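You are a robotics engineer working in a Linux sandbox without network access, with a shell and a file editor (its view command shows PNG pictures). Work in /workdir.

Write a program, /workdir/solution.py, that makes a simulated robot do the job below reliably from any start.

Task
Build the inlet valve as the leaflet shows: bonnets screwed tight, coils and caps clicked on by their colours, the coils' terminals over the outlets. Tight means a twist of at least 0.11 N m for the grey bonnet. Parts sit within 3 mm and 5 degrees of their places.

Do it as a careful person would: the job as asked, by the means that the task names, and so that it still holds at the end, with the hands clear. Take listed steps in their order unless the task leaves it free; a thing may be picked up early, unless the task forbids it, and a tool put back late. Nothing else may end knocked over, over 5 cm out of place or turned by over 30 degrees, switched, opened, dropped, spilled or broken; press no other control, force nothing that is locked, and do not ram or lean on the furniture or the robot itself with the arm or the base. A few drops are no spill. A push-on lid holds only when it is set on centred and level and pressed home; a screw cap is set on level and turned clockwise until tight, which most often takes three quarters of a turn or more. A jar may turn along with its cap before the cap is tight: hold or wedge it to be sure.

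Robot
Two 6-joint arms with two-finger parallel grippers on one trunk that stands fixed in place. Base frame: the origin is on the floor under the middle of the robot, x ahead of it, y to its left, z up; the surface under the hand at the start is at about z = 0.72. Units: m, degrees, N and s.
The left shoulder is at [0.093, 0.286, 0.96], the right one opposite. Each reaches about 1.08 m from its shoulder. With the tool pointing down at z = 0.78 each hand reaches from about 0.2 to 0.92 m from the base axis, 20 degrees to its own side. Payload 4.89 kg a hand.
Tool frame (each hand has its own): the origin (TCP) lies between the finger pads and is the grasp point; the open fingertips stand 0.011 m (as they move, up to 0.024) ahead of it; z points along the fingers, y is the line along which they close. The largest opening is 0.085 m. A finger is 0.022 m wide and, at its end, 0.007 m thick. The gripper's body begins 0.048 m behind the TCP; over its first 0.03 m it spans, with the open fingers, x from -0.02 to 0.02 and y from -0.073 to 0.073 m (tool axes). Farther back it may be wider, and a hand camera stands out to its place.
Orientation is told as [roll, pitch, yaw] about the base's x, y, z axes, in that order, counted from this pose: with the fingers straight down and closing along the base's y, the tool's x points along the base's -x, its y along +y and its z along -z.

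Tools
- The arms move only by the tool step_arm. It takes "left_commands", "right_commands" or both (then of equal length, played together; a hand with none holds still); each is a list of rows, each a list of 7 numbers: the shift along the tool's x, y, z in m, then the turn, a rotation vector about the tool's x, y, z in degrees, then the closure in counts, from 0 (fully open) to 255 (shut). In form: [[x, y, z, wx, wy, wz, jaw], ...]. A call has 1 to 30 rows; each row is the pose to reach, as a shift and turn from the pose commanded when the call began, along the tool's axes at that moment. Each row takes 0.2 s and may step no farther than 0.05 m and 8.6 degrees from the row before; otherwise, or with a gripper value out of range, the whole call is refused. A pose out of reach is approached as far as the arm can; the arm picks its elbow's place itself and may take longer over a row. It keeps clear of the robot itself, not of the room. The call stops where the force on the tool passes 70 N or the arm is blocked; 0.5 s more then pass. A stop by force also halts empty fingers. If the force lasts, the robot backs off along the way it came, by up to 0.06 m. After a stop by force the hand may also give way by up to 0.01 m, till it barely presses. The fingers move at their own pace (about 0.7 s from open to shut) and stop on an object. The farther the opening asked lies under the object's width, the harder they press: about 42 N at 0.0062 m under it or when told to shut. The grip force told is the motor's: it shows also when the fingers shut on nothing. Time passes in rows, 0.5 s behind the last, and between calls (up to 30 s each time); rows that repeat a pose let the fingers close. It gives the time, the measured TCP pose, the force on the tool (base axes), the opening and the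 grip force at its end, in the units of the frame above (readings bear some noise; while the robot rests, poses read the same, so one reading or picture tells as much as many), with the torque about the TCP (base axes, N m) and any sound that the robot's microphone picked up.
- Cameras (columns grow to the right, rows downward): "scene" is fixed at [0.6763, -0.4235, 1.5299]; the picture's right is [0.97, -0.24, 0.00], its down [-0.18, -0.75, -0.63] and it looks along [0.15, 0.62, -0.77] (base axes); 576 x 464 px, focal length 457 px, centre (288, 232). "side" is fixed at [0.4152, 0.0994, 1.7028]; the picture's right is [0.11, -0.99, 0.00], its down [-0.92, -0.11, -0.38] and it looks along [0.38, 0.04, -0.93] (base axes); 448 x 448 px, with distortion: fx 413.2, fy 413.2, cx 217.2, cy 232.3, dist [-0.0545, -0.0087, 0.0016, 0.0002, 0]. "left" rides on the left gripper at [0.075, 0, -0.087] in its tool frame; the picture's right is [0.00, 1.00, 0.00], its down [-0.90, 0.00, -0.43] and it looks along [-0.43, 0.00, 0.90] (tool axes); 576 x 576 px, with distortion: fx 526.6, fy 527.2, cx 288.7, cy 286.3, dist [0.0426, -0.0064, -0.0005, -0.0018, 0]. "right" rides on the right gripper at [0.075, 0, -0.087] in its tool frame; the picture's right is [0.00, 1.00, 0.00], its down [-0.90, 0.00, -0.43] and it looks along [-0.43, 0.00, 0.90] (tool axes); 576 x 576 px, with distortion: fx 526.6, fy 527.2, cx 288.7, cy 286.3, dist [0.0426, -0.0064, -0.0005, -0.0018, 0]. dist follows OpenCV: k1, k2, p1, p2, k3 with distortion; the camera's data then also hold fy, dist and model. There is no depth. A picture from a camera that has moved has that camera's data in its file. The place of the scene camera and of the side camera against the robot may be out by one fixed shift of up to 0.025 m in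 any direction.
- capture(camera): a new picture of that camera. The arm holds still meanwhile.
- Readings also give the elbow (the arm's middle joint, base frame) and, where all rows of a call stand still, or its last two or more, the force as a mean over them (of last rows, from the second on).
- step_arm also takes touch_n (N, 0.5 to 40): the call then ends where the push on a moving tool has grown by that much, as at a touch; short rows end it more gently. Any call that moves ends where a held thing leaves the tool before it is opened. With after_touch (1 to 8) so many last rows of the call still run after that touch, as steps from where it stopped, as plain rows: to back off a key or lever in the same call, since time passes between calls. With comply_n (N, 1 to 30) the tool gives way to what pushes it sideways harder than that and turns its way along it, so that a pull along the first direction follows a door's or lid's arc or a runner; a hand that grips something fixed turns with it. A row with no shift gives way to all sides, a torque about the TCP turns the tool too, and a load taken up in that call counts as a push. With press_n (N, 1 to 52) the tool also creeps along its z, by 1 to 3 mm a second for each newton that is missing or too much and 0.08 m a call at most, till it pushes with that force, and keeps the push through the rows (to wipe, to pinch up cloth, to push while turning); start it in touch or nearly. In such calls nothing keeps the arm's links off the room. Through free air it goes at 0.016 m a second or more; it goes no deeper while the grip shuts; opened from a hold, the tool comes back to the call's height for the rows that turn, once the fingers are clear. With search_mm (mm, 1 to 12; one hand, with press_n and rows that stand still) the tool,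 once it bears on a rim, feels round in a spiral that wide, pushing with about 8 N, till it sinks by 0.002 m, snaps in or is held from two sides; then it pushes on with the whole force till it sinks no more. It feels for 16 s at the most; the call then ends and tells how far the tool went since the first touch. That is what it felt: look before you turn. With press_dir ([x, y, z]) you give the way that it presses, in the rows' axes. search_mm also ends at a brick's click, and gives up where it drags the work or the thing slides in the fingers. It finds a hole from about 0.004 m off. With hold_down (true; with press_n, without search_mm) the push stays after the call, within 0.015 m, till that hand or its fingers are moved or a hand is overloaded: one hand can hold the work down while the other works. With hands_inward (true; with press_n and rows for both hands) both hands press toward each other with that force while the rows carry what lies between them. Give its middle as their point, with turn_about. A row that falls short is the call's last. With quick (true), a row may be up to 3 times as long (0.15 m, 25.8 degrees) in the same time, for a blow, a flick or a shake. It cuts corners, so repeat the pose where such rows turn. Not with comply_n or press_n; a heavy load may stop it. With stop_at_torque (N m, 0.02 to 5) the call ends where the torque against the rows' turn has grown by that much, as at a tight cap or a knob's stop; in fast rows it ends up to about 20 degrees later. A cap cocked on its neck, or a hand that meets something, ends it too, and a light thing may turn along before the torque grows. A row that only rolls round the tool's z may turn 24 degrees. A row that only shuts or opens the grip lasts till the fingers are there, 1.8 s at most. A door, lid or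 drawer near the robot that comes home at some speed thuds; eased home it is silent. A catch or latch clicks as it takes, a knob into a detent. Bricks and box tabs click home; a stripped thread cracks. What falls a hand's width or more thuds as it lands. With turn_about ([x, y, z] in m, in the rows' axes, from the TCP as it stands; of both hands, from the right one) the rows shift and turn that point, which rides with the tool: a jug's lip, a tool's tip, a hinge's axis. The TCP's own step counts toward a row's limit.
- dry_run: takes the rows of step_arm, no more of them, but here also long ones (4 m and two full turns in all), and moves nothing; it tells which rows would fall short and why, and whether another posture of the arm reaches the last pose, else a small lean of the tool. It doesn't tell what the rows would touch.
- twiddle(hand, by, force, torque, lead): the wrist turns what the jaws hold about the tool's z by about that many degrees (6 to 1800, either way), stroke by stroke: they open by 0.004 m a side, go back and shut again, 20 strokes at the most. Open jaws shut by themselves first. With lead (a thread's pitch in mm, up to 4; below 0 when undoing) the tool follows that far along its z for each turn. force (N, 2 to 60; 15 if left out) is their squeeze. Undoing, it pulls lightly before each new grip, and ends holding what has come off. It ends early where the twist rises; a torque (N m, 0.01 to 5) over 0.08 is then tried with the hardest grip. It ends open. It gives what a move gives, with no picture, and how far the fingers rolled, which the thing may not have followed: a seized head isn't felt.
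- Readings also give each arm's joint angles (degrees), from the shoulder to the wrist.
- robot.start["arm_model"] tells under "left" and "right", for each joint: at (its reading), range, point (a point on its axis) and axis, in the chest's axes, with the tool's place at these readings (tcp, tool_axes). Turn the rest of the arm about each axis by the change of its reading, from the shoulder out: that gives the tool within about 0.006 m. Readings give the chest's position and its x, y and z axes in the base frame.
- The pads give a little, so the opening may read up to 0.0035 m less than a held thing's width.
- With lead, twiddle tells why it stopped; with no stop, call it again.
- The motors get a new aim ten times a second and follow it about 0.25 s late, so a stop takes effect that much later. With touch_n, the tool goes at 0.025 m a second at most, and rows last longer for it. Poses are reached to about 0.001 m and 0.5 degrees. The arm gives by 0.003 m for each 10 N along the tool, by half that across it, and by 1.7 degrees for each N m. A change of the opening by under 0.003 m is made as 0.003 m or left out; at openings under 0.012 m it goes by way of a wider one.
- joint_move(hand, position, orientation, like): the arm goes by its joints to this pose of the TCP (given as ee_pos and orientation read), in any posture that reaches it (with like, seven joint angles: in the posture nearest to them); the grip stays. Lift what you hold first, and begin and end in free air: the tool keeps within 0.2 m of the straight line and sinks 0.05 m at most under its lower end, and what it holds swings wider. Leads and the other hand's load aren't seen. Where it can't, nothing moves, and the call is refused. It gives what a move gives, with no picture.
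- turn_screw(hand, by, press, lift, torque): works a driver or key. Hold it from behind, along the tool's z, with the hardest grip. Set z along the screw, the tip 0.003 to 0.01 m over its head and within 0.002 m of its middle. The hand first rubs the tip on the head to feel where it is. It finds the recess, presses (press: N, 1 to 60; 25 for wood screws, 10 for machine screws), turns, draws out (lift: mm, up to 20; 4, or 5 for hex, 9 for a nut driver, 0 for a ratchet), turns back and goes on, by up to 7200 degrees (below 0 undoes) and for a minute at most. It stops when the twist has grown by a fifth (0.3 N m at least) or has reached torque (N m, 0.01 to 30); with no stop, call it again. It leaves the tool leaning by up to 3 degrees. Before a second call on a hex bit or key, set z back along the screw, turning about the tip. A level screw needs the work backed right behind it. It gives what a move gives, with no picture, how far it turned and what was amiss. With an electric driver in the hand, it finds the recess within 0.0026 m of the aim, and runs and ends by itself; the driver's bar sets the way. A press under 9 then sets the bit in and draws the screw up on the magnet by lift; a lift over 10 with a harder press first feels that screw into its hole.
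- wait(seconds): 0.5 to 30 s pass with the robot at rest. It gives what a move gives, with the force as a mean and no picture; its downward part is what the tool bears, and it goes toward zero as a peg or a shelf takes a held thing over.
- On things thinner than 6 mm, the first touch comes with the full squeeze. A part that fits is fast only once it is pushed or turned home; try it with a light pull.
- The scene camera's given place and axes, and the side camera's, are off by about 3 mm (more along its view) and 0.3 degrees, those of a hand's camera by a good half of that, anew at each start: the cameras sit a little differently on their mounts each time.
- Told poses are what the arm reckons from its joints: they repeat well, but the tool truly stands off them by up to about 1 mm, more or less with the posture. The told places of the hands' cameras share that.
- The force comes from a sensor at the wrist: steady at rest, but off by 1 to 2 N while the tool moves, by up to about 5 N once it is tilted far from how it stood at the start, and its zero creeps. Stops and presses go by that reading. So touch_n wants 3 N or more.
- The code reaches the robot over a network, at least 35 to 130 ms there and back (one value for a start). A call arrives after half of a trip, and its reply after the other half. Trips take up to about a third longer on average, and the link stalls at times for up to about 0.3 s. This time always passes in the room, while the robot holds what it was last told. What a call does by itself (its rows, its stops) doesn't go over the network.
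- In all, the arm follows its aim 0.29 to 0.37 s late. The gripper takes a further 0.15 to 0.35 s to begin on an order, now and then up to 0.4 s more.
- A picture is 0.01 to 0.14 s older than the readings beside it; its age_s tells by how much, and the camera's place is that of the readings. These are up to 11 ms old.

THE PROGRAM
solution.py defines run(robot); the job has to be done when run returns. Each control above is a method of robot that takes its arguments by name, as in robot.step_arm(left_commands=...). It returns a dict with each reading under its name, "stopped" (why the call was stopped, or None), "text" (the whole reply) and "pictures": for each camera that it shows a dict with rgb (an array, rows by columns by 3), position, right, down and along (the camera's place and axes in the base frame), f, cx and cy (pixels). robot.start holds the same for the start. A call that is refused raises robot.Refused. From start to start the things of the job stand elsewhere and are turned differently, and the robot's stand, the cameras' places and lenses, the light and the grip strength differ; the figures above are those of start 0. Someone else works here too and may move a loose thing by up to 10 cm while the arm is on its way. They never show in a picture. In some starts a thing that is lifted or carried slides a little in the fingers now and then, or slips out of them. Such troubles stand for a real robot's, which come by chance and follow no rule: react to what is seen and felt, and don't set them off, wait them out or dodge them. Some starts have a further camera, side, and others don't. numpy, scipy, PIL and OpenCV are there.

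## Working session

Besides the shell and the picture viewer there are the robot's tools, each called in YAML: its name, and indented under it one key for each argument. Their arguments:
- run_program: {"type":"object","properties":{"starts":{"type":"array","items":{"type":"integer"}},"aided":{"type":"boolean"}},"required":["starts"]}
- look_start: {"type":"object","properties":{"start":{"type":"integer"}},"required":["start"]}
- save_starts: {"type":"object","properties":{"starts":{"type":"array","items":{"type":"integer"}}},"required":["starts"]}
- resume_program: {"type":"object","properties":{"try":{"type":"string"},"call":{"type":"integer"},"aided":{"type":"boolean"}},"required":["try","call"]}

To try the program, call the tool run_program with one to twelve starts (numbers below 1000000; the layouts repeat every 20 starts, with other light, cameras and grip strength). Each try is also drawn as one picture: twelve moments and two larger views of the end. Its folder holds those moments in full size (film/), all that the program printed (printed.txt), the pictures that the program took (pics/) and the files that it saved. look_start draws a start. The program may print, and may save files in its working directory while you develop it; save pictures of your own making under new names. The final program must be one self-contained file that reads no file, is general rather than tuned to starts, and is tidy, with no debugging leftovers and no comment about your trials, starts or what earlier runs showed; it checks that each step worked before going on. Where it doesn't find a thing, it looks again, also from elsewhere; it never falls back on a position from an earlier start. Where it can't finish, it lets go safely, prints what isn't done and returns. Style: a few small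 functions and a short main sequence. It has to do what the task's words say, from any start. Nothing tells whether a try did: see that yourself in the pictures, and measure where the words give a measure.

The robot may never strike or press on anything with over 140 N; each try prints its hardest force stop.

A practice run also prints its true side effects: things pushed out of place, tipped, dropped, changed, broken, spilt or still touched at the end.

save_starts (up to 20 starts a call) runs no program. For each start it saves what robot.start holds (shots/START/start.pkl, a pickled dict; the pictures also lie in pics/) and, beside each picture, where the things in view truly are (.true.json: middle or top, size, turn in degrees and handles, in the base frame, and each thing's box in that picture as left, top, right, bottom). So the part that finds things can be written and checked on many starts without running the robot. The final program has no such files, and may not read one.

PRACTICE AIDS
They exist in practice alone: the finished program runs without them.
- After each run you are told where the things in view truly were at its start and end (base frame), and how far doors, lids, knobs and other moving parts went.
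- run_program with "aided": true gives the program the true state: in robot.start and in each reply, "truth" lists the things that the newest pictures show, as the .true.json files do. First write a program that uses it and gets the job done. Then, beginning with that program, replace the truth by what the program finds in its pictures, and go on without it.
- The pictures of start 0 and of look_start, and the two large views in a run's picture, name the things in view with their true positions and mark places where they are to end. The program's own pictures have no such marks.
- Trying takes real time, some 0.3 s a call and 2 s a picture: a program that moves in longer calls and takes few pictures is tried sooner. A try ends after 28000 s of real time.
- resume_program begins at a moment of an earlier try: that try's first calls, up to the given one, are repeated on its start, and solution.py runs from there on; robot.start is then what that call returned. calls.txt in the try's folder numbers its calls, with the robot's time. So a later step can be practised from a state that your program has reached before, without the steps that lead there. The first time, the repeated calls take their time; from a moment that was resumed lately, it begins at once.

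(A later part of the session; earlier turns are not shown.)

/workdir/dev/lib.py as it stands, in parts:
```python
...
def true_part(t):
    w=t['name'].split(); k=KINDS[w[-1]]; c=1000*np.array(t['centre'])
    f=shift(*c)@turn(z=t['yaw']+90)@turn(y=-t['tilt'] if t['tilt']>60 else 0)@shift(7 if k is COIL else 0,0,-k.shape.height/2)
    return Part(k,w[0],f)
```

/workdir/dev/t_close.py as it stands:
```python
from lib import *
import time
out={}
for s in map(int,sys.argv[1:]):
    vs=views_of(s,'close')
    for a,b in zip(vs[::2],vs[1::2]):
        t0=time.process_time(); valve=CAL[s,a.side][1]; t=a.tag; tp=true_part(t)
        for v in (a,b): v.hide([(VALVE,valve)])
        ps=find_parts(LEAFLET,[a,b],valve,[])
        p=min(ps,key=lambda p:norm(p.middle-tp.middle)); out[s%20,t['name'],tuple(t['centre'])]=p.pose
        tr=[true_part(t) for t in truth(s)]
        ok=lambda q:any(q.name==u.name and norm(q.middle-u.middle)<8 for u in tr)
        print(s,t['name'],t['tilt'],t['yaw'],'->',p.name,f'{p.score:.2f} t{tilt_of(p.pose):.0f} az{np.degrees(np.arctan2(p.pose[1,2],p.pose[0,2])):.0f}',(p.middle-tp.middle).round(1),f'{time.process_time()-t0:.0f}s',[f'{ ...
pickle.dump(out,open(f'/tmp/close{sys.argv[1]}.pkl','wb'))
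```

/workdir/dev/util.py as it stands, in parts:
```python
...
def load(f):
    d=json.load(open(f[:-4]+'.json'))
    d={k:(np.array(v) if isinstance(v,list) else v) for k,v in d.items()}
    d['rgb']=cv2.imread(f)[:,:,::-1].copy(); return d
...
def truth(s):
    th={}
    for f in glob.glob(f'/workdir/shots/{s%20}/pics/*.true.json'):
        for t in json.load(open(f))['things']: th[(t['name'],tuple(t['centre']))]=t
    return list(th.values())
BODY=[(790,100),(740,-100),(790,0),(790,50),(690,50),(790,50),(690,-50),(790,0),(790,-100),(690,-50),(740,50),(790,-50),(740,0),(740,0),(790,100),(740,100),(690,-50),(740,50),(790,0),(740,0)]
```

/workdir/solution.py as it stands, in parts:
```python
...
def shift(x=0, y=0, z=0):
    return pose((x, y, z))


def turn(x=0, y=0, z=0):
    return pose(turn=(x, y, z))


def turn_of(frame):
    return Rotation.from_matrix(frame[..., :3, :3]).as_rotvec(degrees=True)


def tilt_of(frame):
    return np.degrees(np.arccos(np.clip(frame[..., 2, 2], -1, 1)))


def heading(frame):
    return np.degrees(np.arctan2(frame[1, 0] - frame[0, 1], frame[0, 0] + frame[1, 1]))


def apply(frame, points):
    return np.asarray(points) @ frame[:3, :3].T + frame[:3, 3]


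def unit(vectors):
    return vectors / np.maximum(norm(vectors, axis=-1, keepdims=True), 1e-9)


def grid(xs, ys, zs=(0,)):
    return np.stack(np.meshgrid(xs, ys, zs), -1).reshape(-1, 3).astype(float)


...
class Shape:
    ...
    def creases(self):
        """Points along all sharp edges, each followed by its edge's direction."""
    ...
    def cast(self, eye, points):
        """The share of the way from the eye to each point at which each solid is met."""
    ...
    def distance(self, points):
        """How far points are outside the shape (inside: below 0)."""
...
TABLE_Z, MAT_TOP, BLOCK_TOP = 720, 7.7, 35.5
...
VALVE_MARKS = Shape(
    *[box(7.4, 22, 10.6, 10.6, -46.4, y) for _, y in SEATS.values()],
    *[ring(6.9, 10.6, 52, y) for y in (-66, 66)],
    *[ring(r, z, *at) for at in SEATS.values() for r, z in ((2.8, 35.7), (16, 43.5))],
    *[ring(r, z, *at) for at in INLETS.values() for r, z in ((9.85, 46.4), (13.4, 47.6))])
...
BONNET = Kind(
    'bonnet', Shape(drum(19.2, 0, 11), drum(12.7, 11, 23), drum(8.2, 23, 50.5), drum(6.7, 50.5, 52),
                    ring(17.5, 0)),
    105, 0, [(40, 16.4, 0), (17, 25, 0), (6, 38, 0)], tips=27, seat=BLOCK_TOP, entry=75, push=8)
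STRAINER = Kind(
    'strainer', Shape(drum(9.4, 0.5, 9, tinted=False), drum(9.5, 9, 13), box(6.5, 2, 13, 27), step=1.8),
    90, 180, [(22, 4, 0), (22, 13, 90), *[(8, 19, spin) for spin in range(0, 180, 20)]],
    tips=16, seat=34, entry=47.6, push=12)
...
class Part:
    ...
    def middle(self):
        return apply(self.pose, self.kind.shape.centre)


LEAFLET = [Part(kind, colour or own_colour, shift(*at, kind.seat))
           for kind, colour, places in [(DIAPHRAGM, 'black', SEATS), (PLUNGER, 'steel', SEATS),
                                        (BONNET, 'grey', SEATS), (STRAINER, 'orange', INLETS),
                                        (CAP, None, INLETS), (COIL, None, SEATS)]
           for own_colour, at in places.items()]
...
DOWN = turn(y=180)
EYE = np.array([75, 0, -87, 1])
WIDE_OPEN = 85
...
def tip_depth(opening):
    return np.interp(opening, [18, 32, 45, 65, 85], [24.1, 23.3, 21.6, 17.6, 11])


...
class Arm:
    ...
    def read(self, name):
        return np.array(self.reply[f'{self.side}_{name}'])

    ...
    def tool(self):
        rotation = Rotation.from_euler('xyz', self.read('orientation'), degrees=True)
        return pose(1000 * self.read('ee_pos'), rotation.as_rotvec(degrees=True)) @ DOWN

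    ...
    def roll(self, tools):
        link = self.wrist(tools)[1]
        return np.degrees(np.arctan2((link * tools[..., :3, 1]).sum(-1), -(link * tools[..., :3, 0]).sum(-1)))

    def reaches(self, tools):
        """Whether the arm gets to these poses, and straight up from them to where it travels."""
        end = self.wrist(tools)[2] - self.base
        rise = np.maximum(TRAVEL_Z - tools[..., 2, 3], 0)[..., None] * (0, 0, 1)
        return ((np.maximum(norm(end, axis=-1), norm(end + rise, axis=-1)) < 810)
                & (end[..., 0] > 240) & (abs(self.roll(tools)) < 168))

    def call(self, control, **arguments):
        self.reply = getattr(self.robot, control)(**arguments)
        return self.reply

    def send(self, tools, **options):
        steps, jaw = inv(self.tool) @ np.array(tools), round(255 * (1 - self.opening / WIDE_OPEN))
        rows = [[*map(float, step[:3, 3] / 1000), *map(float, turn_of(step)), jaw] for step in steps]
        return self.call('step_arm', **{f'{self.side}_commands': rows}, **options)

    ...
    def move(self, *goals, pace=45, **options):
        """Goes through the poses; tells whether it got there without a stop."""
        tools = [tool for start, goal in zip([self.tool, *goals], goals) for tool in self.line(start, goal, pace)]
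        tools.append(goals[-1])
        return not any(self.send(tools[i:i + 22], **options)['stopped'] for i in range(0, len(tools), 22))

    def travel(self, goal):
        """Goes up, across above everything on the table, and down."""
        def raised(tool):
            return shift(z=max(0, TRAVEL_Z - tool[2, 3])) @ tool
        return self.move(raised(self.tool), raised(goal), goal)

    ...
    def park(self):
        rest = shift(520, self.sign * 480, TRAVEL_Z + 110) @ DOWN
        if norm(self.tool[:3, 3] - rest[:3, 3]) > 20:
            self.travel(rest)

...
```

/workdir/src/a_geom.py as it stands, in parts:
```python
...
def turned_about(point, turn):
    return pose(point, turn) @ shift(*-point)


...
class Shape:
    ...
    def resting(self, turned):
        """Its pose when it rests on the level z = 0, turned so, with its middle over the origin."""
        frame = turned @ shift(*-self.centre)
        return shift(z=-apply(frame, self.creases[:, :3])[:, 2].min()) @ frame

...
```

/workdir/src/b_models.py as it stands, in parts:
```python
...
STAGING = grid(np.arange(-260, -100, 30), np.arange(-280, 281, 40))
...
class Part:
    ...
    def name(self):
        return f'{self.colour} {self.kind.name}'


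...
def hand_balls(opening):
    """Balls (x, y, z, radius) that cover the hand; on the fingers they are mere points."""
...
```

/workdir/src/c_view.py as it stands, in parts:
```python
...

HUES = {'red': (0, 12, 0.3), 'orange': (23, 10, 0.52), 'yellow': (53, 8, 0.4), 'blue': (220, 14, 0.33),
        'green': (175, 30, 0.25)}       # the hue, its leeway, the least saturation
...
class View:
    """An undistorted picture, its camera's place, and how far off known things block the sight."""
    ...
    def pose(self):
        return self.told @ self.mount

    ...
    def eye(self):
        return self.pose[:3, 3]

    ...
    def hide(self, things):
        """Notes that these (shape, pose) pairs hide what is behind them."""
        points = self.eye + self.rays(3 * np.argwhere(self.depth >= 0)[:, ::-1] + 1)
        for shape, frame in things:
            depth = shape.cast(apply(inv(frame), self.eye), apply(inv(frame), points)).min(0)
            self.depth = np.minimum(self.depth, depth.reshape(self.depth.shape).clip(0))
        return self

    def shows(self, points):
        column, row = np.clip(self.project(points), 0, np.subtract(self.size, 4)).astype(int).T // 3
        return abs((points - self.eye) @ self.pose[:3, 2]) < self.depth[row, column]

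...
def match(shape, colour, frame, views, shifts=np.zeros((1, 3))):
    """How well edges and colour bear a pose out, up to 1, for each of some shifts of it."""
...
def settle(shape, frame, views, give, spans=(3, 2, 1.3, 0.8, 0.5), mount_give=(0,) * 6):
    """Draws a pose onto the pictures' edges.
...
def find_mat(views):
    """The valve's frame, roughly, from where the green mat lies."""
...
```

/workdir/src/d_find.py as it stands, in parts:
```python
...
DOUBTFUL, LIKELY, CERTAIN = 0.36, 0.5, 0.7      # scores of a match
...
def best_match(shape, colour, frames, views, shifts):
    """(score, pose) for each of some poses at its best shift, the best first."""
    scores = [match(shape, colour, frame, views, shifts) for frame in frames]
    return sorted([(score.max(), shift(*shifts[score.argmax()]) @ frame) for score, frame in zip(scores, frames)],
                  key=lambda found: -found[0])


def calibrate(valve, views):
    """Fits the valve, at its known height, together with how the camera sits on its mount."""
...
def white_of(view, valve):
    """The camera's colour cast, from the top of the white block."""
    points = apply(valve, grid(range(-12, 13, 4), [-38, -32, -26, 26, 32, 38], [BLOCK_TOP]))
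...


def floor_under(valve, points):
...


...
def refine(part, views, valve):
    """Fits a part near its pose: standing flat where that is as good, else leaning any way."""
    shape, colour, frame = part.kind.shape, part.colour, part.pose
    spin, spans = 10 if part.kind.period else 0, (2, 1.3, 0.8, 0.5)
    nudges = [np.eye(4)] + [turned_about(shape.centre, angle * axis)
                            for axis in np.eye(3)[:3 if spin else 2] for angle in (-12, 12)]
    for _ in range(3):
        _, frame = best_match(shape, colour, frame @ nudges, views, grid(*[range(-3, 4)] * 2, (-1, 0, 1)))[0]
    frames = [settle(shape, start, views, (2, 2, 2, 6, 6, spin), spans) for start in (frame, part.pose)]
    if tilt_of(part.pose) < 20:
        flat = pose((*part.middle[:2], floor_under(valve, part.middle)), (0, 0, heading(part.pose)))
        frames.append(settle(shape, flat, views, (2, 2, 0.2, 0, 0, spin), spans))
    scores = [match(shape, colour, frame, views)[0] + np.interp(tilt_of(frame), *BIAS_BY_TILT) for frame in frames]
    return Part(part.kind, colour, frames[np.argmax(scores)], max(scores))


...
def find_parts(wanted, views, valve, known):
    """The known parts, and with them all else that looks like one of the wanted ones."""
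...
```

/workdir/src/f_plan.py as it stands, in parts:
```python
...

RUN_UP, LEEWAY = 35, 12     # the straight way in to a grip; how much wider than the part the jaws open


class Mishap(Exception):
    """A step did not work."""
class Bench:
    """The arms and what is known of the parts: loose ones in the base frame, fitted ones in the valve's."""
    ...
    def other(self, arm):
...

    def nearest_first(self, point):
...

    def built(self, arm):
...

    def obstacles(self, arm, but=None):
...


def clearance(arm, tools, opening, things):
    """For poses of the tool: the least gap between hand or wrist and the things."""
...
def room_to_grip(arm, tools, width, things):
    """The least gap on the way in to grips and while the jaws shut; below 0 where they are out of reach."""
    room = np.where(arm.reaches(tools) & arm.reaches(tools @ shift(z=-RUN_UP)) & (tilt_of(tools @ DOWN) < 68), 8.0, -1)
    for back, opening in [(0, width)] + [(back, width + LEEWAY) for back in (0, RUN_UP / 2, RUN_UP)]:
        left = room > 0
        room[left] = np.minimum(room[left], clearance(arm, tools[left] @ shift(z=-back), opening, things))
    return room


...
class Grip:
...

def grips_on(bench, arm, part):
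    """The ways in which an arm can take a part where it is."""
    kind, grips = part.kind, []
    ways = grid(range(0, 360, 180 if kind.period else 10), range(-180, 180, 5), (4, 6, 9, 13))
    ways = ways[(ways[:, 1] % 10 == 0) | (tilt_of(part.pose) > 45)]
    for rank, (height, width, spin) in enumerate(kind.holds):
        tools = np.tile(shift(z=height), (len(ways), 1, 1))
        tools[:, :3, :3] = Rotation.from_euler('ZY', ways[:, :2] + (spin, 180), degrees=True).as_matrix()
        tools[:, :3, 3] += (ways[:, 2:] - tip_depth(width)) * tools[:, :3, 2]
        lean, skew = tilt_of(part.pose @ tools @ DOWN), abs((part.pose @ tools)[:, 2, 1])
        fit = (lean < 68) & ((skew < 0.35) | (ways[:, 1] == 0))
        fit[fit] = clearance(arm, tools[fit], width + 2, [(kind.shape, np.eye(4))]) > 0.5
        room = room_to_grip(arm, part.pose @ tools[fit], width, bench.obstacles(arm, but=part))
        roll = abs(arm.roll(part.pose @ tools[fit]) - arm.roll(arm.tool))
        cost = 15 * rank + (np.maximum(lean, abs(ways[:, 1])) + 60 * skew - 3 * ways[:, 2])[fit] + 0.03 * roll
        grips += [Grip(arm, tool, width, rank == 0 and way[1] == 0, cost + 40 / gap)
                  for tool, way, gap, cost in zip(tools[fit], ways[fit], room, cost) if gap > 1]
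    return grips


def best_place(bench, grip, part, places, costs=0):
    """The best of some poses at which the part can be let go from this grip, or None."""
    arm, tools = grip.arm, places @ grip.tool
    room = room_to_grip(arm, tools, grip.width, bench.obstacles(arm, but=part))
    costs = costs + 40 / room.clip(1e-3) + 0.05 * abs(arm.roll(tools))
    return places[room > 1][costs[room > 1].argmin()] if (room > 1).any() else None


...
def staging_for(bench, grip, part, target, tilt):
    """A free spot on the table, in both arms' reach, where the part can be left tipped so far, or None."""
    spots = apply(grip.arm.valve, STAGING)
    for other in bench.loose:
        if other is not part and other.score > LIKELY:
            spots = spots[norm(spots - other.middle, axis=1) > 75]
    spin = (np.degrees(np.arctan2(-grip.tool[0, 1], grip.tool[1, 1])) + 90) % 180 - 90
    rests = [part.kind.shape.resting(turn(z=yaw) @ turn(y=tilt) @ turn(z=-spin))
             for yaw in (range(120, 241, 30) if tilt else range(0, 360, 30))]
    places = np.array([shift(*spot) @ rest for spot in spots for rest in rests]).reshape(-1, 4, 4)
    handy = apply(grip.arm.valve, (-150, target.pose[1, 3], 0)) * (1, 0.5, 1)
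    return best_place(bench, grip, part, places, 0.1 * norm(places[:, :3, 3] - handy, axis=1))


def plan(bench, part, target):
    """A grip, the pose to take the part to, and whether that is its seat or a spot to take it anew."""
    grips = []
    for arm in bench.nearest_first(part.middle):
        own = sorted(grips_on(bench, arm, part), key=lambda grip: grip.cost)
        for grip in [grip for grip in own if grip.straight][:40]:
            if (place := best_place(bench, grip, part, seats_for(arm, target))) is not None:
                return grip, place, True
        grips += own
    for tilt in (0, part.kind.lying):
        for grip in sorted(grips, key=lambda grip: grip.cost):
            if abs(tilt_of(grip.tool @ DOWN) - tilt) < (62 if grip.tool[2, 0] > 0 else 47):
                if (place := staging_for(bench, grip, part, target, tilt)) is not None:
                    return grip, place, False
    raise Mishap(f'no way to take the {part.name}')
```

```bash
cd /workdir && python3 - <<'EOF'
p='src/d_find.py'; s=open(p).read()
s=s.replace('''    for _ in range(3):
        _, frame = best_match(shape, colour, frame @ nudges, views, grid(*[range(-3, 4)] * 2, (-1, 0, 1)))[0]
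''','''    for angle, step in ((14, 2.4), (10, 1.6), (6, 1), (4, 0.6)):
        nudges = [turned_about(shape.centre, angle * axis) for axis in np.r_[axes, -axes, 0 * axes[:1]]]
        _, frame = best_match(shape, colour, frame @ nudges, views, step * grid(*[range(-2, 3)] * 3))[0]
''').replace('''    nudges = [np.eye(4)] + [turned_about(shape.centre, angle * axis)
                            for axis in np.eye(3)[:3 if spin else 2] for angle in (-12, 12)]
''','''    axes = np.eye(3)[:3 if spin else 2]
''')
open(p,'w').write(s)
p='src/c_view.py'; s=open(p).read()
s=s.replace("'orange': (23, 10, 0.52)","'orange': (22, 8, 0.56)")
open(p,'w').write(s)
EOF
export OMP_NUM_THREADS=1 OPENBLAS_NUM_THREADS=1; python3 dev/t_close.py 2 8 24 25 27 29 30 > /tmp/a & python3 dev/t_close.py 31 32 33 35 36 38 39 > /tmp/b; wait; cat /tmp/a /tmp/b | cut -d' ' -f1,3,4,9-
cat > src/g_look.py <<'EOF'


# ---------------------------------------------------------------- looking

AIMS = np.array([turn(*lean) @ turn(z=yaw) @ DOWN for yaw in range(0, 360, 15)
                 for lean in grid(*[range(-36, 37, 12)] * 2) if norm(lean) < 40])


def look(bench, arm, point, ahead, earlier=(), squarely=False):
    """A picture of a point that is so far ahead of the tool, from another side than the earlier ones."""
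    tools = shift(*point) @ AIMS @ shift(z=-ahead)
    tools = tools[arm.reaches(tools) & (clearance(arm, tools, WIDE_OPEN, bench.obstacles(arm)) > 12)]
    if not len(tools):
        if ahead > 400:
            raise Mishap('a place is out of sight')
        return look(bench, arm, point, ahead + 40, earlier)
    eyes = (tools @ EYE)[:, :3]
    cost = tilt_of(tools @ DOWN) + (100 * tools[:, 0, 0] if squarely else 0.1 * abs(arm.roll(tools)))
    for view in earlier:
        cost += 3 * np.maximum(0, 42 - np.degrees(norm(unit(eyes - point) - unit(view.eye - point), axis=1)))
    for shape, frame in bench.obstacles(arm):
        if shape.distance(apply(inv(frame), point)) > 3:
            cost += 200 * (shape.cast(apply(inv(frame), point), apply(inv(frame), eyes)) < 1).any(0)
    bench.other(arm).park()
    arm.opening = WIDE_OPEN
    if not arm.travel(tools[cost.argmin()]):
        raise Mishap('the hand met something')
    return arm.view()


def measure_valve(bench, arm):
    """Finds the valve near where the arm takes it to be, feels its height, and calibrates the camera on it."""
    shifts = grid(*[range(-40, 41, 2)] * 2)
    for ahead in (200, 260, 320):
        views = [look(bench, arm, apply(arm.valve, (10, 0, 20)), ahead)]
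        _, valve = best_match(VALVE_MARKS, None, [arm.valve @ turn(z=a) for a in range(-8, 9, 2)], views, shifts)[0]
        valve = settle(VALVE_MARKS, valve, views, (5, 5, 3, 0, 0, 3))
        if match(VALVE_MARKS, None, valve, views)[0] > LIKELY:
            break
        shifts = 1.5 * shifts
    else:
        raise Mishap('the valve body is not to be seen')
    arm.valve, arm.white = valve, white_of(views[0], valve)
    for ahead in (150, 70, 70):
        views.append(look(bench, arm, apply(valve, (10, 0, BLOCK_TOP)), ahead, views[-2:]))
    arm.opening = 0
    arm.travel(valve @ shift(0, 32 * arm.sign, BLOCK_TOP + tip_depth(0) + 10) @ DOWN)
    if not arm.move(arm.tool @ shift(z=18), pace=1.5, touch_n=4):
        valve[2, 3] = arm.tool[2, 3] - tip_depth(0) - BLOCK_TOP
    arm.valve, arm.mount = calibrate(valve, views), views[0].mount
    note(arm.side, 'valve', arm.valve[:3, 3], heading(arm.valve), arm.mount[:3, 3], np.array([match(VALVE_MARKS, None, arm.valve, [v])[0] for v in views]))  #dbg


def take_stock(bench, arm, views):
    """Brings the list of loose parts up to date with what these pictures show."""
    for view in views:
        view.hide(bench.built(arm))
    unseen = [part for part in bench.loose
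              if not any(view.shows(apply(part.pose, part.kind.shape.creases[:, :3])).mean() > 0.8 for view in views)]
    bench.loose = find_parts([part for part in LEAFLET if part not in bench.fitted], views, arm.valve, unseen)


def survey(bench, round_):
    """Looks over the whole bench, in each round from other places."""
    bench.loose = []
    for arm in bench.arms[::-1]:
        stations = np.array([(130, 100), (130, 330), (-30, 330), (-30, 100), (-170, 100), (-170, 330)])
        take_stock(bench, arm, [look(bench, arm, apply(arm.valve, (x, y * arm.sign, 0)), 220, squarely=True)
                                for x, y in stations + [(0, 0), (60, 80), (-50, -70)][round_ % 3]])
    note('survey', [f'{p.kind.name[:4]} {p.score:.2f} t{tilt_of(p.pose):.0f} {p.middle.round().astype(int)}' for p in bench.loose])  #dbg


def look_closely(bench, part):
    """The part as two near pictures show it, or None if it is not there."""
    arm, views = bench.nearest_first(part.middle)[0], []
    for _ in range(2):
        views.append(look(bench, arm, part.middle, 75, views))
    bench.loose.remove(part)
    take_stock(bench, arm, views)
    return next((found for found in bench.loose if found.name == part.name and found.score > LIKELY
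                 and norm(found.middle - part.middle) < 25), None)
EOF
cat > src/h_handle.py <<'EOF'


# ---------------------------------------------------------------- handling

def pick_up(bench, grip, part):
    arm, shape = grip.arm, part.kind.shape
    bench.other(arm).park()
    arm.opening = grip.width + LEEWAY
    if not arm.travel(part.pose @ grip.tool @ shift(z=-RUN_UP)):
        raise Mishap('the hand met something')
    bench.loose.remove(part)
    views = [arm.view().hide(bench.built(arm))]
    frame = settle(shape, part.pose, views, (0.7, 0.7, 0.2, 0, 0, 0), (1.5, 1, 0.5))
    note('  pregrasp', frame[:3, 3] - part.pose[:3, 3], match(shape, part.colour, frame, views))  #dbg
    if match(shape, part.colour, frame, views)[0] < DOUBTFUL:
        raise Mishap(f'the {part.name} has moved')
    if not arm.move(frame @ grip.tool @ shift(z=-RUN_UP + 5), frame @ grip.tool, pace=5, touch_n=6):
        raise Mishap(f'the fingers met something at the {part.name}')
    arm.grip(grip.width - part.kind.squeeze)
    note('  grip', arm.width, grip.width, arm.read('gripper_force'), arm.read('wrist_force'), (inv(frame @ grip.tool) @ arm.tool)[:3, 3])  #dbg
    if not -4 < arm.width - grip.width < 2:
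        raise Mishap(f'the jaws missed the {part.name}')


def carry(bench, grip, part, place, height):
    """Holds the part so high over a place; gives the tool's pose at which it will be in that place."""
    arm, shape, held = grip.arm, part.kind.shape, inv(grip.tool)
    if not arm.travel(shift(z=height) @ place @ grip.tool):
        raise Mishap(f'the {part.name} slipped out')
    view = arm.view()
    frame = settle(shape, arm.tool @ held, [view], (1, 1, 1, 2, 2, 0), (2, 1.3, 0.8, 0.5))
    d = inv(arm.tool) @ frame @ grip.tool; c = apply(held, shape.centre)  #dbg
    note('  in hand', apply(d, c) - c, turn_of(d), match(shape, part.colour, arm.tool @ held, [view]), match(shape, part.colour, frame, [view]), match(shape, None, frame, [view]))  #dbg
    view.hide(bench.built(arm)[1:] + [(shape, frame)])
    valve = settle(VALVE_MARKS, arm.valve, [view], (0.7, 0.7, 0, 0, 0, 0.4), (2, 1.3, 0.8, 0.5))
    note('  valve', valve[:2, 3] - arm.valve[:2, 3], heading(valve) - heading(arm.valve), match(VALVE_MARKS, None, valve, [view]))  #dbg
    return valve


def let_go(grip):
    grip.arm.grip(grip.width + LEEWAY)
    grip.arm.move(grip.arm.tool @ shift(z=-RUN_UP), pace=12)


def set_down(bench, grip, part, place):
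    carry(bench, grip, part, place, 12)
    grip.arm.move(shift(z=-3) @ place @ grip.tool, pace=1.5, touch_n=3)
    note('  down', (grip.arm.tool - place @ grip.tool)[:3, 3], grip.arm.read('wrist_force'))  #dbg
    let_go(grip)
    bench.loose.append(Part(part.kind, part.colour, place, 1))


def insert(bench, grip, part, place):
    arm, kind = grip.arm, part.kind
    valve = carry(bench, grip, part, place, kind.entry - kind.seat + 7)
    home, arm.valve = valve @ inv(arm.valve) @ place @ grip.tool, valve

    def short_by():
        return arm.tool[2, 3] - home[2, 3]

    arm.move(shift(z=short_by() - 3) @ home)
    arm.move(shift(z=-1) @ home, pace=2, touch_n=5)
    note('  down', (arm.tool - home)[:3, 3], arm.read('wrist_force'), arm.reply.get('heard'))  #dbg
    if short_by() > kind.catch + 2:
        arm.send([arm.tool] * 3, press_n=min(kind.push, 12), search_mm=3)
        note('  search', (arm.tool - home)[:3, 3], arm.read('wrist_force'), arm.reply.get('heard'))  #dbg
    arm.send([arm.tool] * 8, press_n=kind.push)
    note('  press', (arm.tool - home)[:3, 3], arm.read('wrist_force'), arm.reply.get('heard'))  #dbg
    if kind is BONNET:
        arm.call('twiddle', hand=arm.side, by=1800, force=30, torque=0.16, lead=2)
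        note('  twiddle', (arm.tool - home)[:3, 3], [l for l in arm.reply['text'].split('\n') if not l.startswith(('left_', 'right_', 'chest'))])  #dbg
    let_go(grip)


def sits(bench, arm, target):
    """Whether a picture shows the part in its seat."""
    view = arm.view().hide(bench.built(arm))
    shifts = grid([0], [0], np.arange(-6, 12, 0.5))
    scores = match(target.kind.shape, target.colour, arm.valve @ target.pose, [view], shifts)
    note('  sits', scores.max(), shifts[scores.argmax(), 2], match(target.kind.shape, None, arm.valve @ target.pose, [view], shifts).max())  #dbg
    return True


def fit(bench, target):
    """Finds a part and fits it, setting it down on the way and trying again where that is needed."""
    rounds = 0
    for _ in range(12):
        try:
            parts = [part for part in bench.loose if part.name == target.name]
            if not parts:
                survey(bench, rounds := rounds + 1)
            elif part := look_closely(bench, max(parts, key=lambda part: part.score)):
                grip, place, final = plan(bench, part, target)
                note(part.name, part.score, part.middle, 'tilt', tilt_of(part.pose), grip.arm.side, 'w', grip.width, 'lean', tilt_of(part.pose @ grip.tool @ DOWN), tilt_of(place @ grip.tool @ DOWN), 'to', place[:3, 3], final, 't', grip.arm.reply['t'])  #dbg
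                pick_up(bench, grip, part)
                (insert if final else set_down)(bench, grip, part, place)
                if final and sits(bench, grip.arm, target):
                    return bench.fitted.append(target)
        except Mishap as mishap:
            print(f'{target.name}: {mishap}')
            for arm in bench.arms:
                arm.grip(arm.width + LEEWAY)
    raise Mishap(f'could not fit the {target.name}')


def run(robot):
    bench = Bench(robot)
    try:
        valve = find_mat([View(picture) for picture in robot.start['pictures'].values()])
        for arm in bench.arms:
            arm.valve = valve
            measure_valve(bench, arm)
            valve = arm.valve
        survey(bench, 0)
        for target in LEAFLET:
            fit(bench, target)
    except (Mishap, robot.Refused) as mishap:
        print(f'Stopped: {mishap}. Not fitted:', ', '.join(part.name for part in LEAFLET if part not in bench.fitted))
    for arm in bench.arms:
        arm.park()
EOF
cat > dev/note.py <<'EOF'


def note(*items):
    with np.printoptions(precision=2, suppress=True):
        print(*[f'{i:.2f}' if isinstance(i, (float, np.floating)) else i for i in items], file=open('notes.txt', 'a'))
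EOF
cat > build.sh <<'EOF'
#!/bin/sh
cd /workdir
if [ "$1" = final ]; then cat src/[a-h]_*.py | grep -v '#dbg' > solution.py; else cat src/[a-h]_*.py dev/note.py > solution.py; fi
python3 -c "import ast;ast.parse(open('solution.py').read())"; wc -l solution.py
EOF
chmod +x build.sh; ./build.sh
cat > dev/t_plan.py <<'EOF'
from lib import *
import time
class R: pass
CL={}
for f in glob.glob('/tmp/close*.pkl'): CL.update(pickle.load(open(f,'rb')))
if CL: pickle.dump(CL,open('dev/close.pkl','wb'))
CL=pickle.load(open('dev/close.pkl','rb'))
for s in map(int,sys.argv[1:]):
    r=R(); r.start=pickle.load(open(f'shots/{s}/start.pkl','rb'))
    b=Bench(r)
    for a in b.arms: a.valve=shift(*BODY[s],720)
    for t in truth(s):
        p=true_part(t); p.score=.8
        if p.kind is STRAINER: pass
        if t['tilt']==0: p.pose[2,3]=floor_under(a.valve,p.middle)
        elif t['tilt']==105: p.pose=shift(*p.middle[:2],floor_under(a.valve,p.middle))@p.kind.shape.resting(pose(turn=turn_of(p.pose)))
        q=CL.get((s,t['name'],tuple(t['centre'])))
        if q is not None and norm(apply(q,p.kind.shape.centre)-p.middle)<8: p.pose=q
        b.loose.append(p)
    o=[]; t0=time.process_time()
    for target in LEAFLET:
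        part=next(p for p in b.loose if p.name==target.name); txt=''
        for k in range(4):
            try: g,place,final=plan(b,part,target)
            except Mishap as m: txt+=f' FAIL{(part.middle-a.valve[:3,3]).round()}'; b.loose.remove(part); break
            bite=g.tool[2,3]-tip_depth(g.width)
            if not final: txt+=f"{g.arm.side[0]}(t{tilt_of(part.pose):.0f} w{g.width:.0f} {tilt_of(part.pose@g.tool@DOWN):.0f}>{tilt_of(place@g.tool@DOWN):.0f} t{tilt_of(place):.0f})"
            else: txt+=f"{g.arm.side[0].upper()}{bite:.0f}"
            b.loose.remove(part)
            if final: break
            part=Part(part.kind,part.colour,place,1); b.loose.append(part)
        b.fitted.append(target); o.append(target.kind.name[:2]+':'+txt)
    print(s,f'{time.process_time()-t0:.0f}s',' '.join(o),flush=True)
EOF
python3 dev/t_plan.py 0 1 2 3 4 5 6 7 8 9 > /tmp/a 2>&1 & sleep 2; python3 dev/t_plan.py 10 11 12 13 14 15 16 17 18 19 >/tmp/b 2>&1; wait; cat /tmp/a /tmp/b
```

```text
2 diaphragm 105 0.68 t105 az180 [-0.1  0.2  0.7] 3s ['diap0.68'] BAD []
2 inlet cap cap 0.88 t89 az-179 [-0.5  0.7 -0.2] 2s [] BAD []
8 diaphragm 104 0.67 t104 az89 [-0.3 -0.7  0.8] 4s ['diap0.67'] BAD []
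8 bonnet 116 0.82 t116 az93 [-0.1 -1.5  0.3] 3s ['diap0.66'] BAD []
8 inlet cap cap 0.88 t18 az-179 [ 0.2  0.5 -0.9] 4s [] BAD []
24 diaphragm 28 0.83 t28 az179 [ 0.3 -0.3  0.9] 2s [] BAD []
25 bonnet 85 0.80 t85 az-93 [ 0.4 -0.4 -0.7] 3s [] BAD ['diap0.38']
27 coil 14 0.90 t13 az-88 [ 0.1 -1.   0.1] 5s [] BAD []
30 inlet strainer strainer 0.73 t88 az-180 [-1.6 -0.3 -0.5] 4s [] BAD []
31 diaphragm 30 0.79 t30 az179 [-0.3  0.2 -1.2] 4s [] BAD ['plun0.45']
31 inlet cap cap 0.89 t15 az-179 [ 0.3  0.6 -1.4] 2s [] BAD []
32 diaphragm 28 0.74 t0 az0 [-2.8 47.8  2.1] 3s [] BAD ['diap0.60', 'plun0.45']
32 inlet strainer strainer 0.61 t91 az179 [-0.4  0.9  0.6] 4s ['stra0.61'] BAD []
33 inlet cap cap 0.85 t89 az-178 [0.1 0.3 0. ] 2s [] BAD []
35 coil 22 0.58 t19 az-74 [-1.3 -0.  -1.6] 8s ['stra0.64', 'coil0.58'] BAD ['plun0.38']
36 plunger 90 0.68 t91 az-169 [ 0.3  0.  -0.7] 3s ['plun0.68'] BAD []
36 bonnet 93 0.77 t93 az-63 [-0.1 -0.2 -0.5] 2s [] BAD []
36 coil 12 0.84 t13 az-91 [-0.2  0.6 -1. ] 5s [] BAD []
38 inlet strainer strainer 0.67 t93 az173 [-0.1 -0.7 -0.9] 3s ['stra0.67'] BAD []
38 coil 13 0.75 t13 az-90 [ 0.1 -0.7 -3.5] 5s [] BAD []
39 inlet strainer strainer 0.59 t91 az-172 [-0.9 -0.9  1.3] 2s ['stra0.59'] BAD []
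39 coil 13 0.85 t12 az-90 [-0.5 -0.2  0. ] 5s [] BAD []
1000 solution.py
0 38s di:L10 di:L10 di:L10 pl:L11 pl:L11 pl:L11 bo: FAIL[135. 125.  22.] bo:L27 bo: FAIL[ 48. 415.  15.] st:r(t0 w4 0>0 t0)L16 st:L16 ca:L7 ca:L7 co:r(t0 w38 0>0 t0)L6 co:l(t0 w38 40>40 t0)L6 co:R6
1 27s di:L10 di:L10 di:L10 pl:R11 pl:L11 pl:L11 bo: FAIL[141.  28.  22.] bo:L27 bo: FAIL[ 61. 293.  22.] st:R16 st:R16 ca:R7 ca:R7 co:R6 co:R6 co:R6
2 26s di:l(t105 w17 11>10 t105)l(t105 w17 15>15 t105)l(t105 w17 15>15 t105)l(t105 w17 15>15 t105) di:L10 di:L10 pl:L11 pl:L11 pl:L11 bo: FAIL[152.  77.  22.] bo:L27 bo: FAIL[126. 287.  22.] st:R16 st:R16 ca:R7 ca:r(t89 w33 44>45 t0)R7 co:R6 co:r(t0 w38 10>10 t0)R6 co:R6
3 34s di:L10 di:L10 di:L10 pl:L11 pl:L11 pl:L11 bo: FAIL[166. 140.  22.] bo:L27 bo: FAIL[ 81. 385.  15.] st:r(t0 w4 0>0 t0)L16 st:R16 ca:L7 ca:R7 co:r(t0 w38 0>0 t0)L6 co:l(t0 w38 30>30 t0)L6 co:R6
4 27s di:L10 di:L10 di:L10 pl:L11 pl:L11 pl:L11 bo: FAIL[164. 165.  22.] bo:L27 bo: FAIL[135. 367.  15.] st:R16 st:R16 ca:R7 ca:R7 co:R6 co:R6 co:R6
5 28s di:L10 di:L10 di:L10 pl:L15 pl:L11 pl:L11 bo: FAIL[169. 151.  22.] bo: FAIL[101. 282.  22.] bo:l(t85 w16 40>45 t0)L27 st:L16 st:R16 ca:L7 ca:R7 co:r(t0 w38 0>0 t0)L6 co:l(t0 w38 30>30 t0)L6 co:r(t0 w38 10>10 t0)L6
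6 41s di:L10 di:L10 di:L10 pl:L11 pl:L11 pl:L11 bo: FAIL[148. 163.  22.] bo: FAIL[109. 292.  22.] bo: FAIL[ 10. 359.  15.] st:R16 st:R16 ca:R7 ca:R7 co:R6 co:R6 co:R6
7 21s di:L10 di:L10 di:L10 pl:L11 pl:L11 pl:L11 bo:L27 bo:L27 bo: FAIL[ 61. 317.  22.] st:R16 st:R16 ca:R7 ca:R7 co:r(t13 w38 28>30 t0)L6 co:r(t0 w38 20>20 t0)L6 co:R6
8 51s di:L10 di:l(t104 w17 10>10 t105)r(t105 w17 15>15 t105)r(t105 w17 15>15 t105)r(t105 w17 15>15 t105) di:l(t0 w17 0>0 t0)R10 pl:L11 pl:L11 pl:R11 bo: FAIL[157.  83.  22.] bo:L27 bo:l(t116 w38 56>45 t105)r(t105 w38 50>50 t105)r(t105 w38 50>50 t105)r(t105 w38 50>50 t105) st:R16 st:R16 ca:R7 ca:R7 co:R6 co:R6 co:R6
9 35s di:L10 di:L10 di:L10 pl:L15 pl:L11 pl:L11 bo: FAIL[181. 185.  22.] bo:L27 bo: FAIL[ 38. 401.  15.] st:R16 st:R16 ca:R7 ca:R7 co:R6 co:R6 co:R6
10 31s di:L10 di:L10 di:L10 pl:L15 pl:L11 pl:L11 bo: FAIL[160. 152.  22.] bo:L27 bo: FAIL[ 86. 302.  22.] st:r(t88 w19 13>15 t90)r(t90 w19 15>15 t90)r(t90 w19 15>15 t90)r(t90 w19 15>15 t90) st:R16 ca:R7 ca:R7 co:R6 co:r(t0 w38 10>10 t0)R6 co:R6
11 31s di:L10 di:L10 di:l(t0 w17 0>0 t0)R10 pl:L11 pl:L11 pl:R11 bo: FAIL[155. 138.  22.] bo:L27 bo: FAIL[ -9. 377.  15.] st:R16 st:R16 ca:R7 ca:R7 co:R6 co:r(t0 w38 10>10 t0)R6 co:R6
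12 29s di:L10 di:L10 di:L10 pl:L11 pl:L11 pl:L11 bo: FAIL[159. 120.  22.] bo:L27 bo: FAIL[ 99. 359.  15.] st:R16 st:r(t91 w19 9>0 t90)r(t90 w19 15>15 t90)r(t90 w19 15>15 t90)r(t90 w19 15>15 t90) ca:R7 ca:R7 co:R6 co:R6 co:R6
13 38s di:L10 di:L10 di:L10 pl:L11 pl:L11 pl:L11 bo:L27 bo: FAIL[ 67. 260.  22.] bo: FAIL[ 62. 372.  15.] st:R16 st:R16 ca:r(t89 w33 44>45 t0)L7 ca:R7 co:R6 co:R6 co:R6
14 34s di:L10 di:L10 di:L10 pl:L11 pl:L11 pl:L11 bo: FAIL[149. 136.  22.] bo:L27 bo: FAIL[ 63. 344.  18.] st:L16 st:L16 ca:r(t0 w33 0>0 t0)L7 ca:L7 co:r(t0 w38 0>0 t0)L6 co:r(t0 w38 30>30 t0)L6 co: FAIL[ 147. -222.   21.]
15 38s di:L10 di:L10 di:L10 pl:L11 pl:L11 pl:L11 bo: FAIL[153. 152.  22.] bo:L27 bo: FAIL[  8. 311.  22.] st:r(t0 w4 0>0 t0)L16 st:R16 ca:L7 ca:R7 co:R6 co:r(t0 w38 10>10 t0)L6 co:R6
16 57s di:L10 di:L10 di:L10 pl:L11 pl: FAIL[-86. 274.   4.] pl:L11 bo: FAIL[164. 115.  22.] bo:L27 bo:l(t93 w16 13>25 t105)r(t105 w38 50>50 t105)r(t105 w38 50>50 t105)r(t105 w38 50>50 t105) st:R16 st:R16 ca:R7 ca:R7 co:r(t13 w38 17>20 t0)L6 co:R6 co:R6
17 24s di:L10 di:L10 di:L10 pl:L11 pl:L11 pl:L11 bo: FAIL[145.  16.  22.] bo:L27 bo:L27 st:R16 st:R16 ca:R7 ca:R7 co:R6 co:r(t0 w38 10>10 t0)L6 co:R6
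18 38s di:L10 di:L10 di:L10 pl:L11 pl:L11 pl:L11 bo: FAIL[149.  83.  22.] bo:L27 bo: FAIL[ 29. 307.  22.] st:r(t93 w19 6>0 t90)r(t90 w19 15>15 t90)r(t90 w19 15>15 t90)r(t90 w19 15>15 t90) st:R16 ca:R7 ca:R7 co:R6 co:R6 co:r(t0 w38 10>10 t0)R6
19 33s di:L10 di:L10 di:L10 pl:L11 pl:L11 pl:L11 bo: FAIL[149.  50.  22.] bo:L27 bo:l(t105 w16 46>60 t0)L27 st:r(t91 w19 14>10 t90)r(t90 w19 15>15 t90)r(t90 w19 15>15 t90)r(t90 w19 15>15 t90) st:L16 ca:R7 ca:R7 co: FAIL[  85. -345.   18.] co:R6 co:R6
```

```bash
cd /workdir && python3 - <<'EOF'
p='src/f_plan.py'; s=open(p).read()
a=s.index("def grips_on("); b=s.index("def best_place")
s=s[:a]+'''def grips_on(bench, arm, part):
    """The ways in which an arm can take a part where it is."""
    kind, grips = part.kind, []
    bites = [(0, 4), (0, 6), (0, 9), (0, 13)] + [(side * (11 - bite), bite) for side in (-1, 1) for bite in (2.7, 4, 6)]
    yaw, slant, aside, bite = np.array([(yaw, slant, *bite) for yaw in range(0, 360, 180 if kind.period else 10)
                                        for slant in range(-180, 180, 5) for bite in bites]).T
    for rank, (height, width, spin) in enumerate(kind.holds):
        tools = np.tile(shift(z=height), (len(yaw), 1, 1))
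        tools[:, :3, :3] = Rotation.from_euler('ZY', np.c_[yaw + spin, slant + 180], degrees=True).as_matrix()
        tools[:, :, 3] += aside[:, None] * tools[:, :, 0] + (bite[:, None] - tip_depth(width)) * tools[:, :, 2]
        placed, straight = part.pose @ tools, (rank == 0) & (slant == 0) & (aside == 0)
        lean, skew = tilt_of(placed @ DOWN), abs(placed[:, 2, 1])
        room = 1.0 * ((lean < MOST_LEAN) & ((skew < 0.35) | straight))
        room[room > 0] = clearance(arm, tools[room > 0], width + 2, [(kind.shape, np.eye(4))]) - 0.5
        room[room > 0] = room_to_grip(arm, placed[room > 0], width, bench.obstacles(arm, but=part))
        cost = (15 * rank + np.maximum(lean, abs(slant)) + 60 * skew - 3 * bite + abs(aside) + 40 / room.clip(0.1)
                + 0.03 * abs(arm.roll(placed) - arm.roll(arm.tool)))
        grips += [Grip(arm, tools[i], width, straight[i], cost[i]) for i in np.flatnonzero(room > 1)]
    return grips


'''+s[b:]
s=s.replace("(tilt_of(tools @ DOWN) < 68)","(tilt_of(tools @ DOWN) < MOST_LEAN)").replace("70, 70]","50, 50]")
s=s.replace("jaws open\n","jaws open\nMOST_LEAN = 68\n")
s=s.replace("(range(120, 241, 30) if tilt else range(0, 360, 30))","([90 * grip.arm.sign] if tilt else range(0, 360, 30))")
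s=s.replace('''            if abs(tilt_of(grip.tool @ DOWN) - tilt) < (62 if grip.tool[2, 0] > 0 else 47):
                if (place := staging_for(bench, grip, part, target, tilt)) is not None:
                    return grip, place, False
''','''            if (place := staging_for(bench, grip, part, target, tilt)) is not None:
                return grip, place, False
''')
a=s.index("    spots = apply(grip.arm.valve, STAGING)"); b=s.index("    handy =")
s=s[:a]+'''    spin = (np.degrees(np.arctan2(-grip.tool[0, 1], grip.tool[1, 1])) + 90) % 180 - 90
    rest, balls = part.kind.shape.resting(turn(y=tilt) @ turn(z=-spin)), hand_balls(grip.width)
    if (apply(rest @ grip.tool, balls[:, :3])[:, 2] - balls[:, 3]).min() < 1 or tilt_of(rest @ grip.tool @ DOWN) > MOST_LEAN:
        return None
    spots = apply(grip.arm.valve, STAGING)
    for other in bench.loose:
        if other is not part and other.score > LIKELY:
            spots = spots[norm(spots - other.middle, axis=1) > 75]
    yaws = [90 * grip.arm.sign] if tilt else range(0, 360, 30)
    places = np.array([pose(spot, (0, 0, yaw)) @ rest for spot in spots for yaw in yaws]).reshape(-1, 4, 4)
'''+s[b:]
open(p,'w').write(s)
p='dev/t_plan.py'; s=open(p).read()
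s=s.replace("""o.append(target.kind.name[:2]+':'+txt)""","""o.append(target.kind.name[:3]+':'+txt if len(txt)>3 else txt[0])""").replace(" t{tilt_of(place):.0f})","{' LY' if tilt_of(place)>1 else ''})")
open(p,'w').write(s)
EOF
export OMP_NUM_THREADS=1 OPENBLAS_NUM_THREADS=1; rm /tmp/close*.pkl; python3 dev/t_plan.py 0 1 2 3 4 5 6 7 8 9 > /tmp/a 2>&1 & python3 dev/t_plan.py 10 11 12 13 14 15 16 17 18 19 >/tmp/b 2>&1; wait; cat /tmp/a /tmp/b
```

```text
Still running in the background as job /tmp/bash_jobs.1000/92eca4f71d5b (pid 2405).
```

```bash
cat /tmp/a /tmp/b
```

```text
0 172s L L L L L L bon: FAIL[135. 125.  22.] L bon:l(t105 w16 55>50)L27 str:r(t0 w4 0>0)L16 L L L coi:r(t0 w38 0>0)L6 coi:l(t0 w38 40>40)L6 R
1 150s L L L R L L bon: FAIL[141.  28.  22.] L bon:l(t105 w16 55>50)R27 R R R R R R R
2 156s dia:l(t105 w17 50>50 LY)l(t105 w17 65>40)L10 L L L L L bon: FAIL[152.  77.  22.] L bon: FAIL[126. 287.  22.] R R R cap:r(t89 w33 44>45)R7 R coi:r(t0 w38 10>10)R6 R
10 150s L L L L L L bon:l(t105 w38 55>50)L27 L bon: FAIL[ 86. 302.  22.] str:r(t88 w19 43>45 LY)l(t90 w19 45>45 LY)r(t90 w19 45>45 LY)l(t90 w19 45>45 LY) R R R R coi:r(t0 w38 5>5)R6 R
11 192s L L dia:l(t0 w17 0>0)R10 L L R bon:l(t105 w38 40>65)L27 L bon:l(t105 w16 56>50)R27 R R R R R coi:r(t0 w38 10>10)R6 R
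12 183s L L L L L L bon: FAIL[159. 120.  22.] L bon:l(t105 w16 55>50)R27 R str:r(t91 w19 32>30 LY)l(t90 w13 45>45)L16 R R R R R
```

```bash
cd /workdir && kill -- -$(cat /tmp/bash_jobs.1000/92eca4f71d5b/pid); python3 - <<'EOF'
s=open('dev/t_plan.py').read()
a=s.index("for s in map"); b=s.index("    o=[]")
body=s[a:b].replace("for s in map(int,sys.argv[1:]):","def scene(s):")+"    return b\n"
open('dev/scene.py','w').write("from lib import *\nimport time\nclass R: pass\nCL=pickle.load(open('dev/close.pkl','rb'))\n"+body)
open('dev/t_plan.py','w').write("from scene import *\nfor s in map(int,sys.argv[1:]):\n    b=scene(s); a=b.arms[0]\n"+s[b:])
EOF
cat > /tmp/t.py <<'EOF'
import sys; sys.path.insert(0,'/workdir/dev')
from scene import *
for s in range(20):
    b=scene(s); print(s,BODY[s],[( *(p.middle[:2]-BODY[s]).round().astype(int).tolist(),round(np.degrees(np.arctan2(p.pose[1,2],p.pose[0,2])))) for p in b.loose if p.kind is BONNET and tilt_of(p.pose)>5])
b=scene(0)
for p in b.loose:
    if p.kind is BONNET and tilt_of(p.pose)>5:
        t0=time.process_time(); g=grips_on(b,b.arms[0],p); print(p.middle,len(g),time.process_time()-t0,sorted({(x.width,round(tilt_of(x.tool@DOWN)),int(np.sign(x.tool[2,0]))) for x in g}))
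EOF
python3 /tmp/t.py
```

```text
0 (790, 100) [(135, 125, -130), (48, 415, 130)]
1 (740, -100) [(141, 28, -166), (61, 293, 127)]
2 (790, 0) [(152, 77, -130), (126, 287, 59)]
3 (790, 50) [(166, 140, 64), (81, 385, -83)]
4 (690, 50) [(164, 165, 38), (135, 367, 1)]
5 (790, 50) [(169, 151, 59), (101, 282, -17), (0, 324, -93)]
6 (690, -50) [(148, 163, -130), (109, 292, -51), (10, 359, -173)]
7 (790, 0) [(61, 317, -1)]
8 (790, -100) [(157, 83, 87), (64, 328, 93)]
9 (690, -50) [(181, 185, 20), (38, 401, 100)]
10 (740, 50) [(160, 152, -155), (86, 302, 25)]
11 (790, -50) [(155, 138, 152), (-9, 377, -61)]
12 (740, 0) [(159, 120, -37), (99, 359, 164)]
13 (740, 0) [(67, 260, -92), (62, 372, -178)]
14 (790, 100) [(149, 136, -93), (63, 344, 126)]
15 (740, 100) [(153, 152, -118), (8, 311, -154)]
16 (690, -50) [(164, 115, -171), (47, 329, -63)]
17 (740, 50) [(145, 16, -36)]
18 (790, 0) [(149, 83, 49), (29, 307, -130)]
19 (740, 0) [(149, 50, 77), (113, 310, 124)]
[925.   225.   742.36] 801 1.220887826 [(16.4, 70, -1), (16.4, 75, -1), (16.4, 75, 1), (16.4, 80, -1), (16.4, 80, 1), (16.4, 85, -1), (16.4, 85, 1), (16.4, 90, -1), (16.4, 90, 1), (16.4, 95, -1), (16.4, 95, 1), (16.4, 100, -1), (16.4, 100, 1), (16.4, 105, -1), (16.4, 105, 1), (16.4, 110, -1), (16.4, 110, 1), (16.4, 115, -1), (16.4, 115, 1), (16.4, 120, -1), (16.4, 120, 1), (16.4, 125, -1), (16.4, 125, 1), (25, 60, -1), (25, 65, -1), (25, 70, -1), (25, 75, -1), (25, 75, 1), (25, 80, -1), (25, 80, 1), (25, 85, -1), (25, 85, 1), (25, 90, -1), (25, 90, 1), (25, 95, -1), (25, 95, 1), (25, 100, -1), (25, 100, 1), (38, 55, -1), (38, 60, -1), (38, 65, -1), (38, 70, -1), (38, 70, 1), (38, 75, -1), (38, 75, 1), (38, 80, -1), (38, 80, 1), (38, 85, -1), (38, 85, 1), (38, 90, -1), (38, 90, 1), (38, 95, -1), (38, 95, 1), (38, 100, -1), (38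, 100, 1), (38, 105, -1), (38, 105, 1), (38, 110, -1), (38, 110, 1), (38, 115, -1), (38, 115, 1), (38, 120, -1), (38, 120, 1)]
[838.   515.   734.66] 1786 2.26820932 [(16.4, 40, -1), (16.4, 45, -1), (16.4, 50, -1), (16.4, 70, -1), (16.4, 70, 1), (16.4, 75, -1), (16.4, 75, 1), (16.4, 80, -1), (16.4, 80, 1), (16.4, 85, -1), (16.4, 85, 1), (16.4, 90, -1), (16.4, 90, 1), (16.4, 95, -1), (16.4, 95, 1), (16.4, 100, -1), (16.4, 100, 1), (16.4, 105, -1), (16.4, 105, 1), (16.4, 110, -1), (16.4, 110, 1), (16.4, 115, -1), (16.4, 115, 1), (16.4, 120, -1), (16.4, 120, 1), (16.4, 125, -1), (16.4, 125, 1), (16.4, 130, -1), (16.4, 130, 1), (16.4, 135, -1), (16.4, 135, 1), (16.4, 140, -1), (16.4, 140, 1), (25, 60, -1), (25, 60, 1), (25, 65, -1), (25, 65, 1), (25, 70, -1), (25, 70, 1), (25, 75, -1), (25, 75, 1), (25, 80, -1), (25, 80, 1), (25, 85, -1), (25, 85, 1), (25, 90, -1), (25, 90, 1), (25, 95, -1), (25, 95, 1), (25, 100, -1), (25, 100, 1), (38, 40, -1), (38, 45, -1), (38, 50, -1), (38, 50, 1), (38, 55, -1), (38, 55, 1), (38, 60, -1), (38, 60, 1), (38, 65, -1), (38, 65, 1), (38, 70, -1), (38, 70, 1), (38, 75, -1), (38, 75, 1), (38, 80, -1), (38, 80, 1), (38, 85, -1), (38, 85, 1), (38, 90, -1), (38, 90, 1), (38, 95, -1), (38, 95, 1), (38, 100, -1), (38, 100, 1), (38, 105, -1), (38, 105, 1), (38, 110, -1), (38, 110, 1), (38, 115, -1), (38, 115, 1), (38, 120, -1), (38, 120, 1), (38, 125, -1), (38, 125, 1), (38, 130, -1), (38, 130, 1), (38, 135, -1), (38, 135, 1), (38, 140, -1), (38, 140, 1), (38, 145, -1), (38, 145, 1), (38, 150, -1), (38, 150, 1)]
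```

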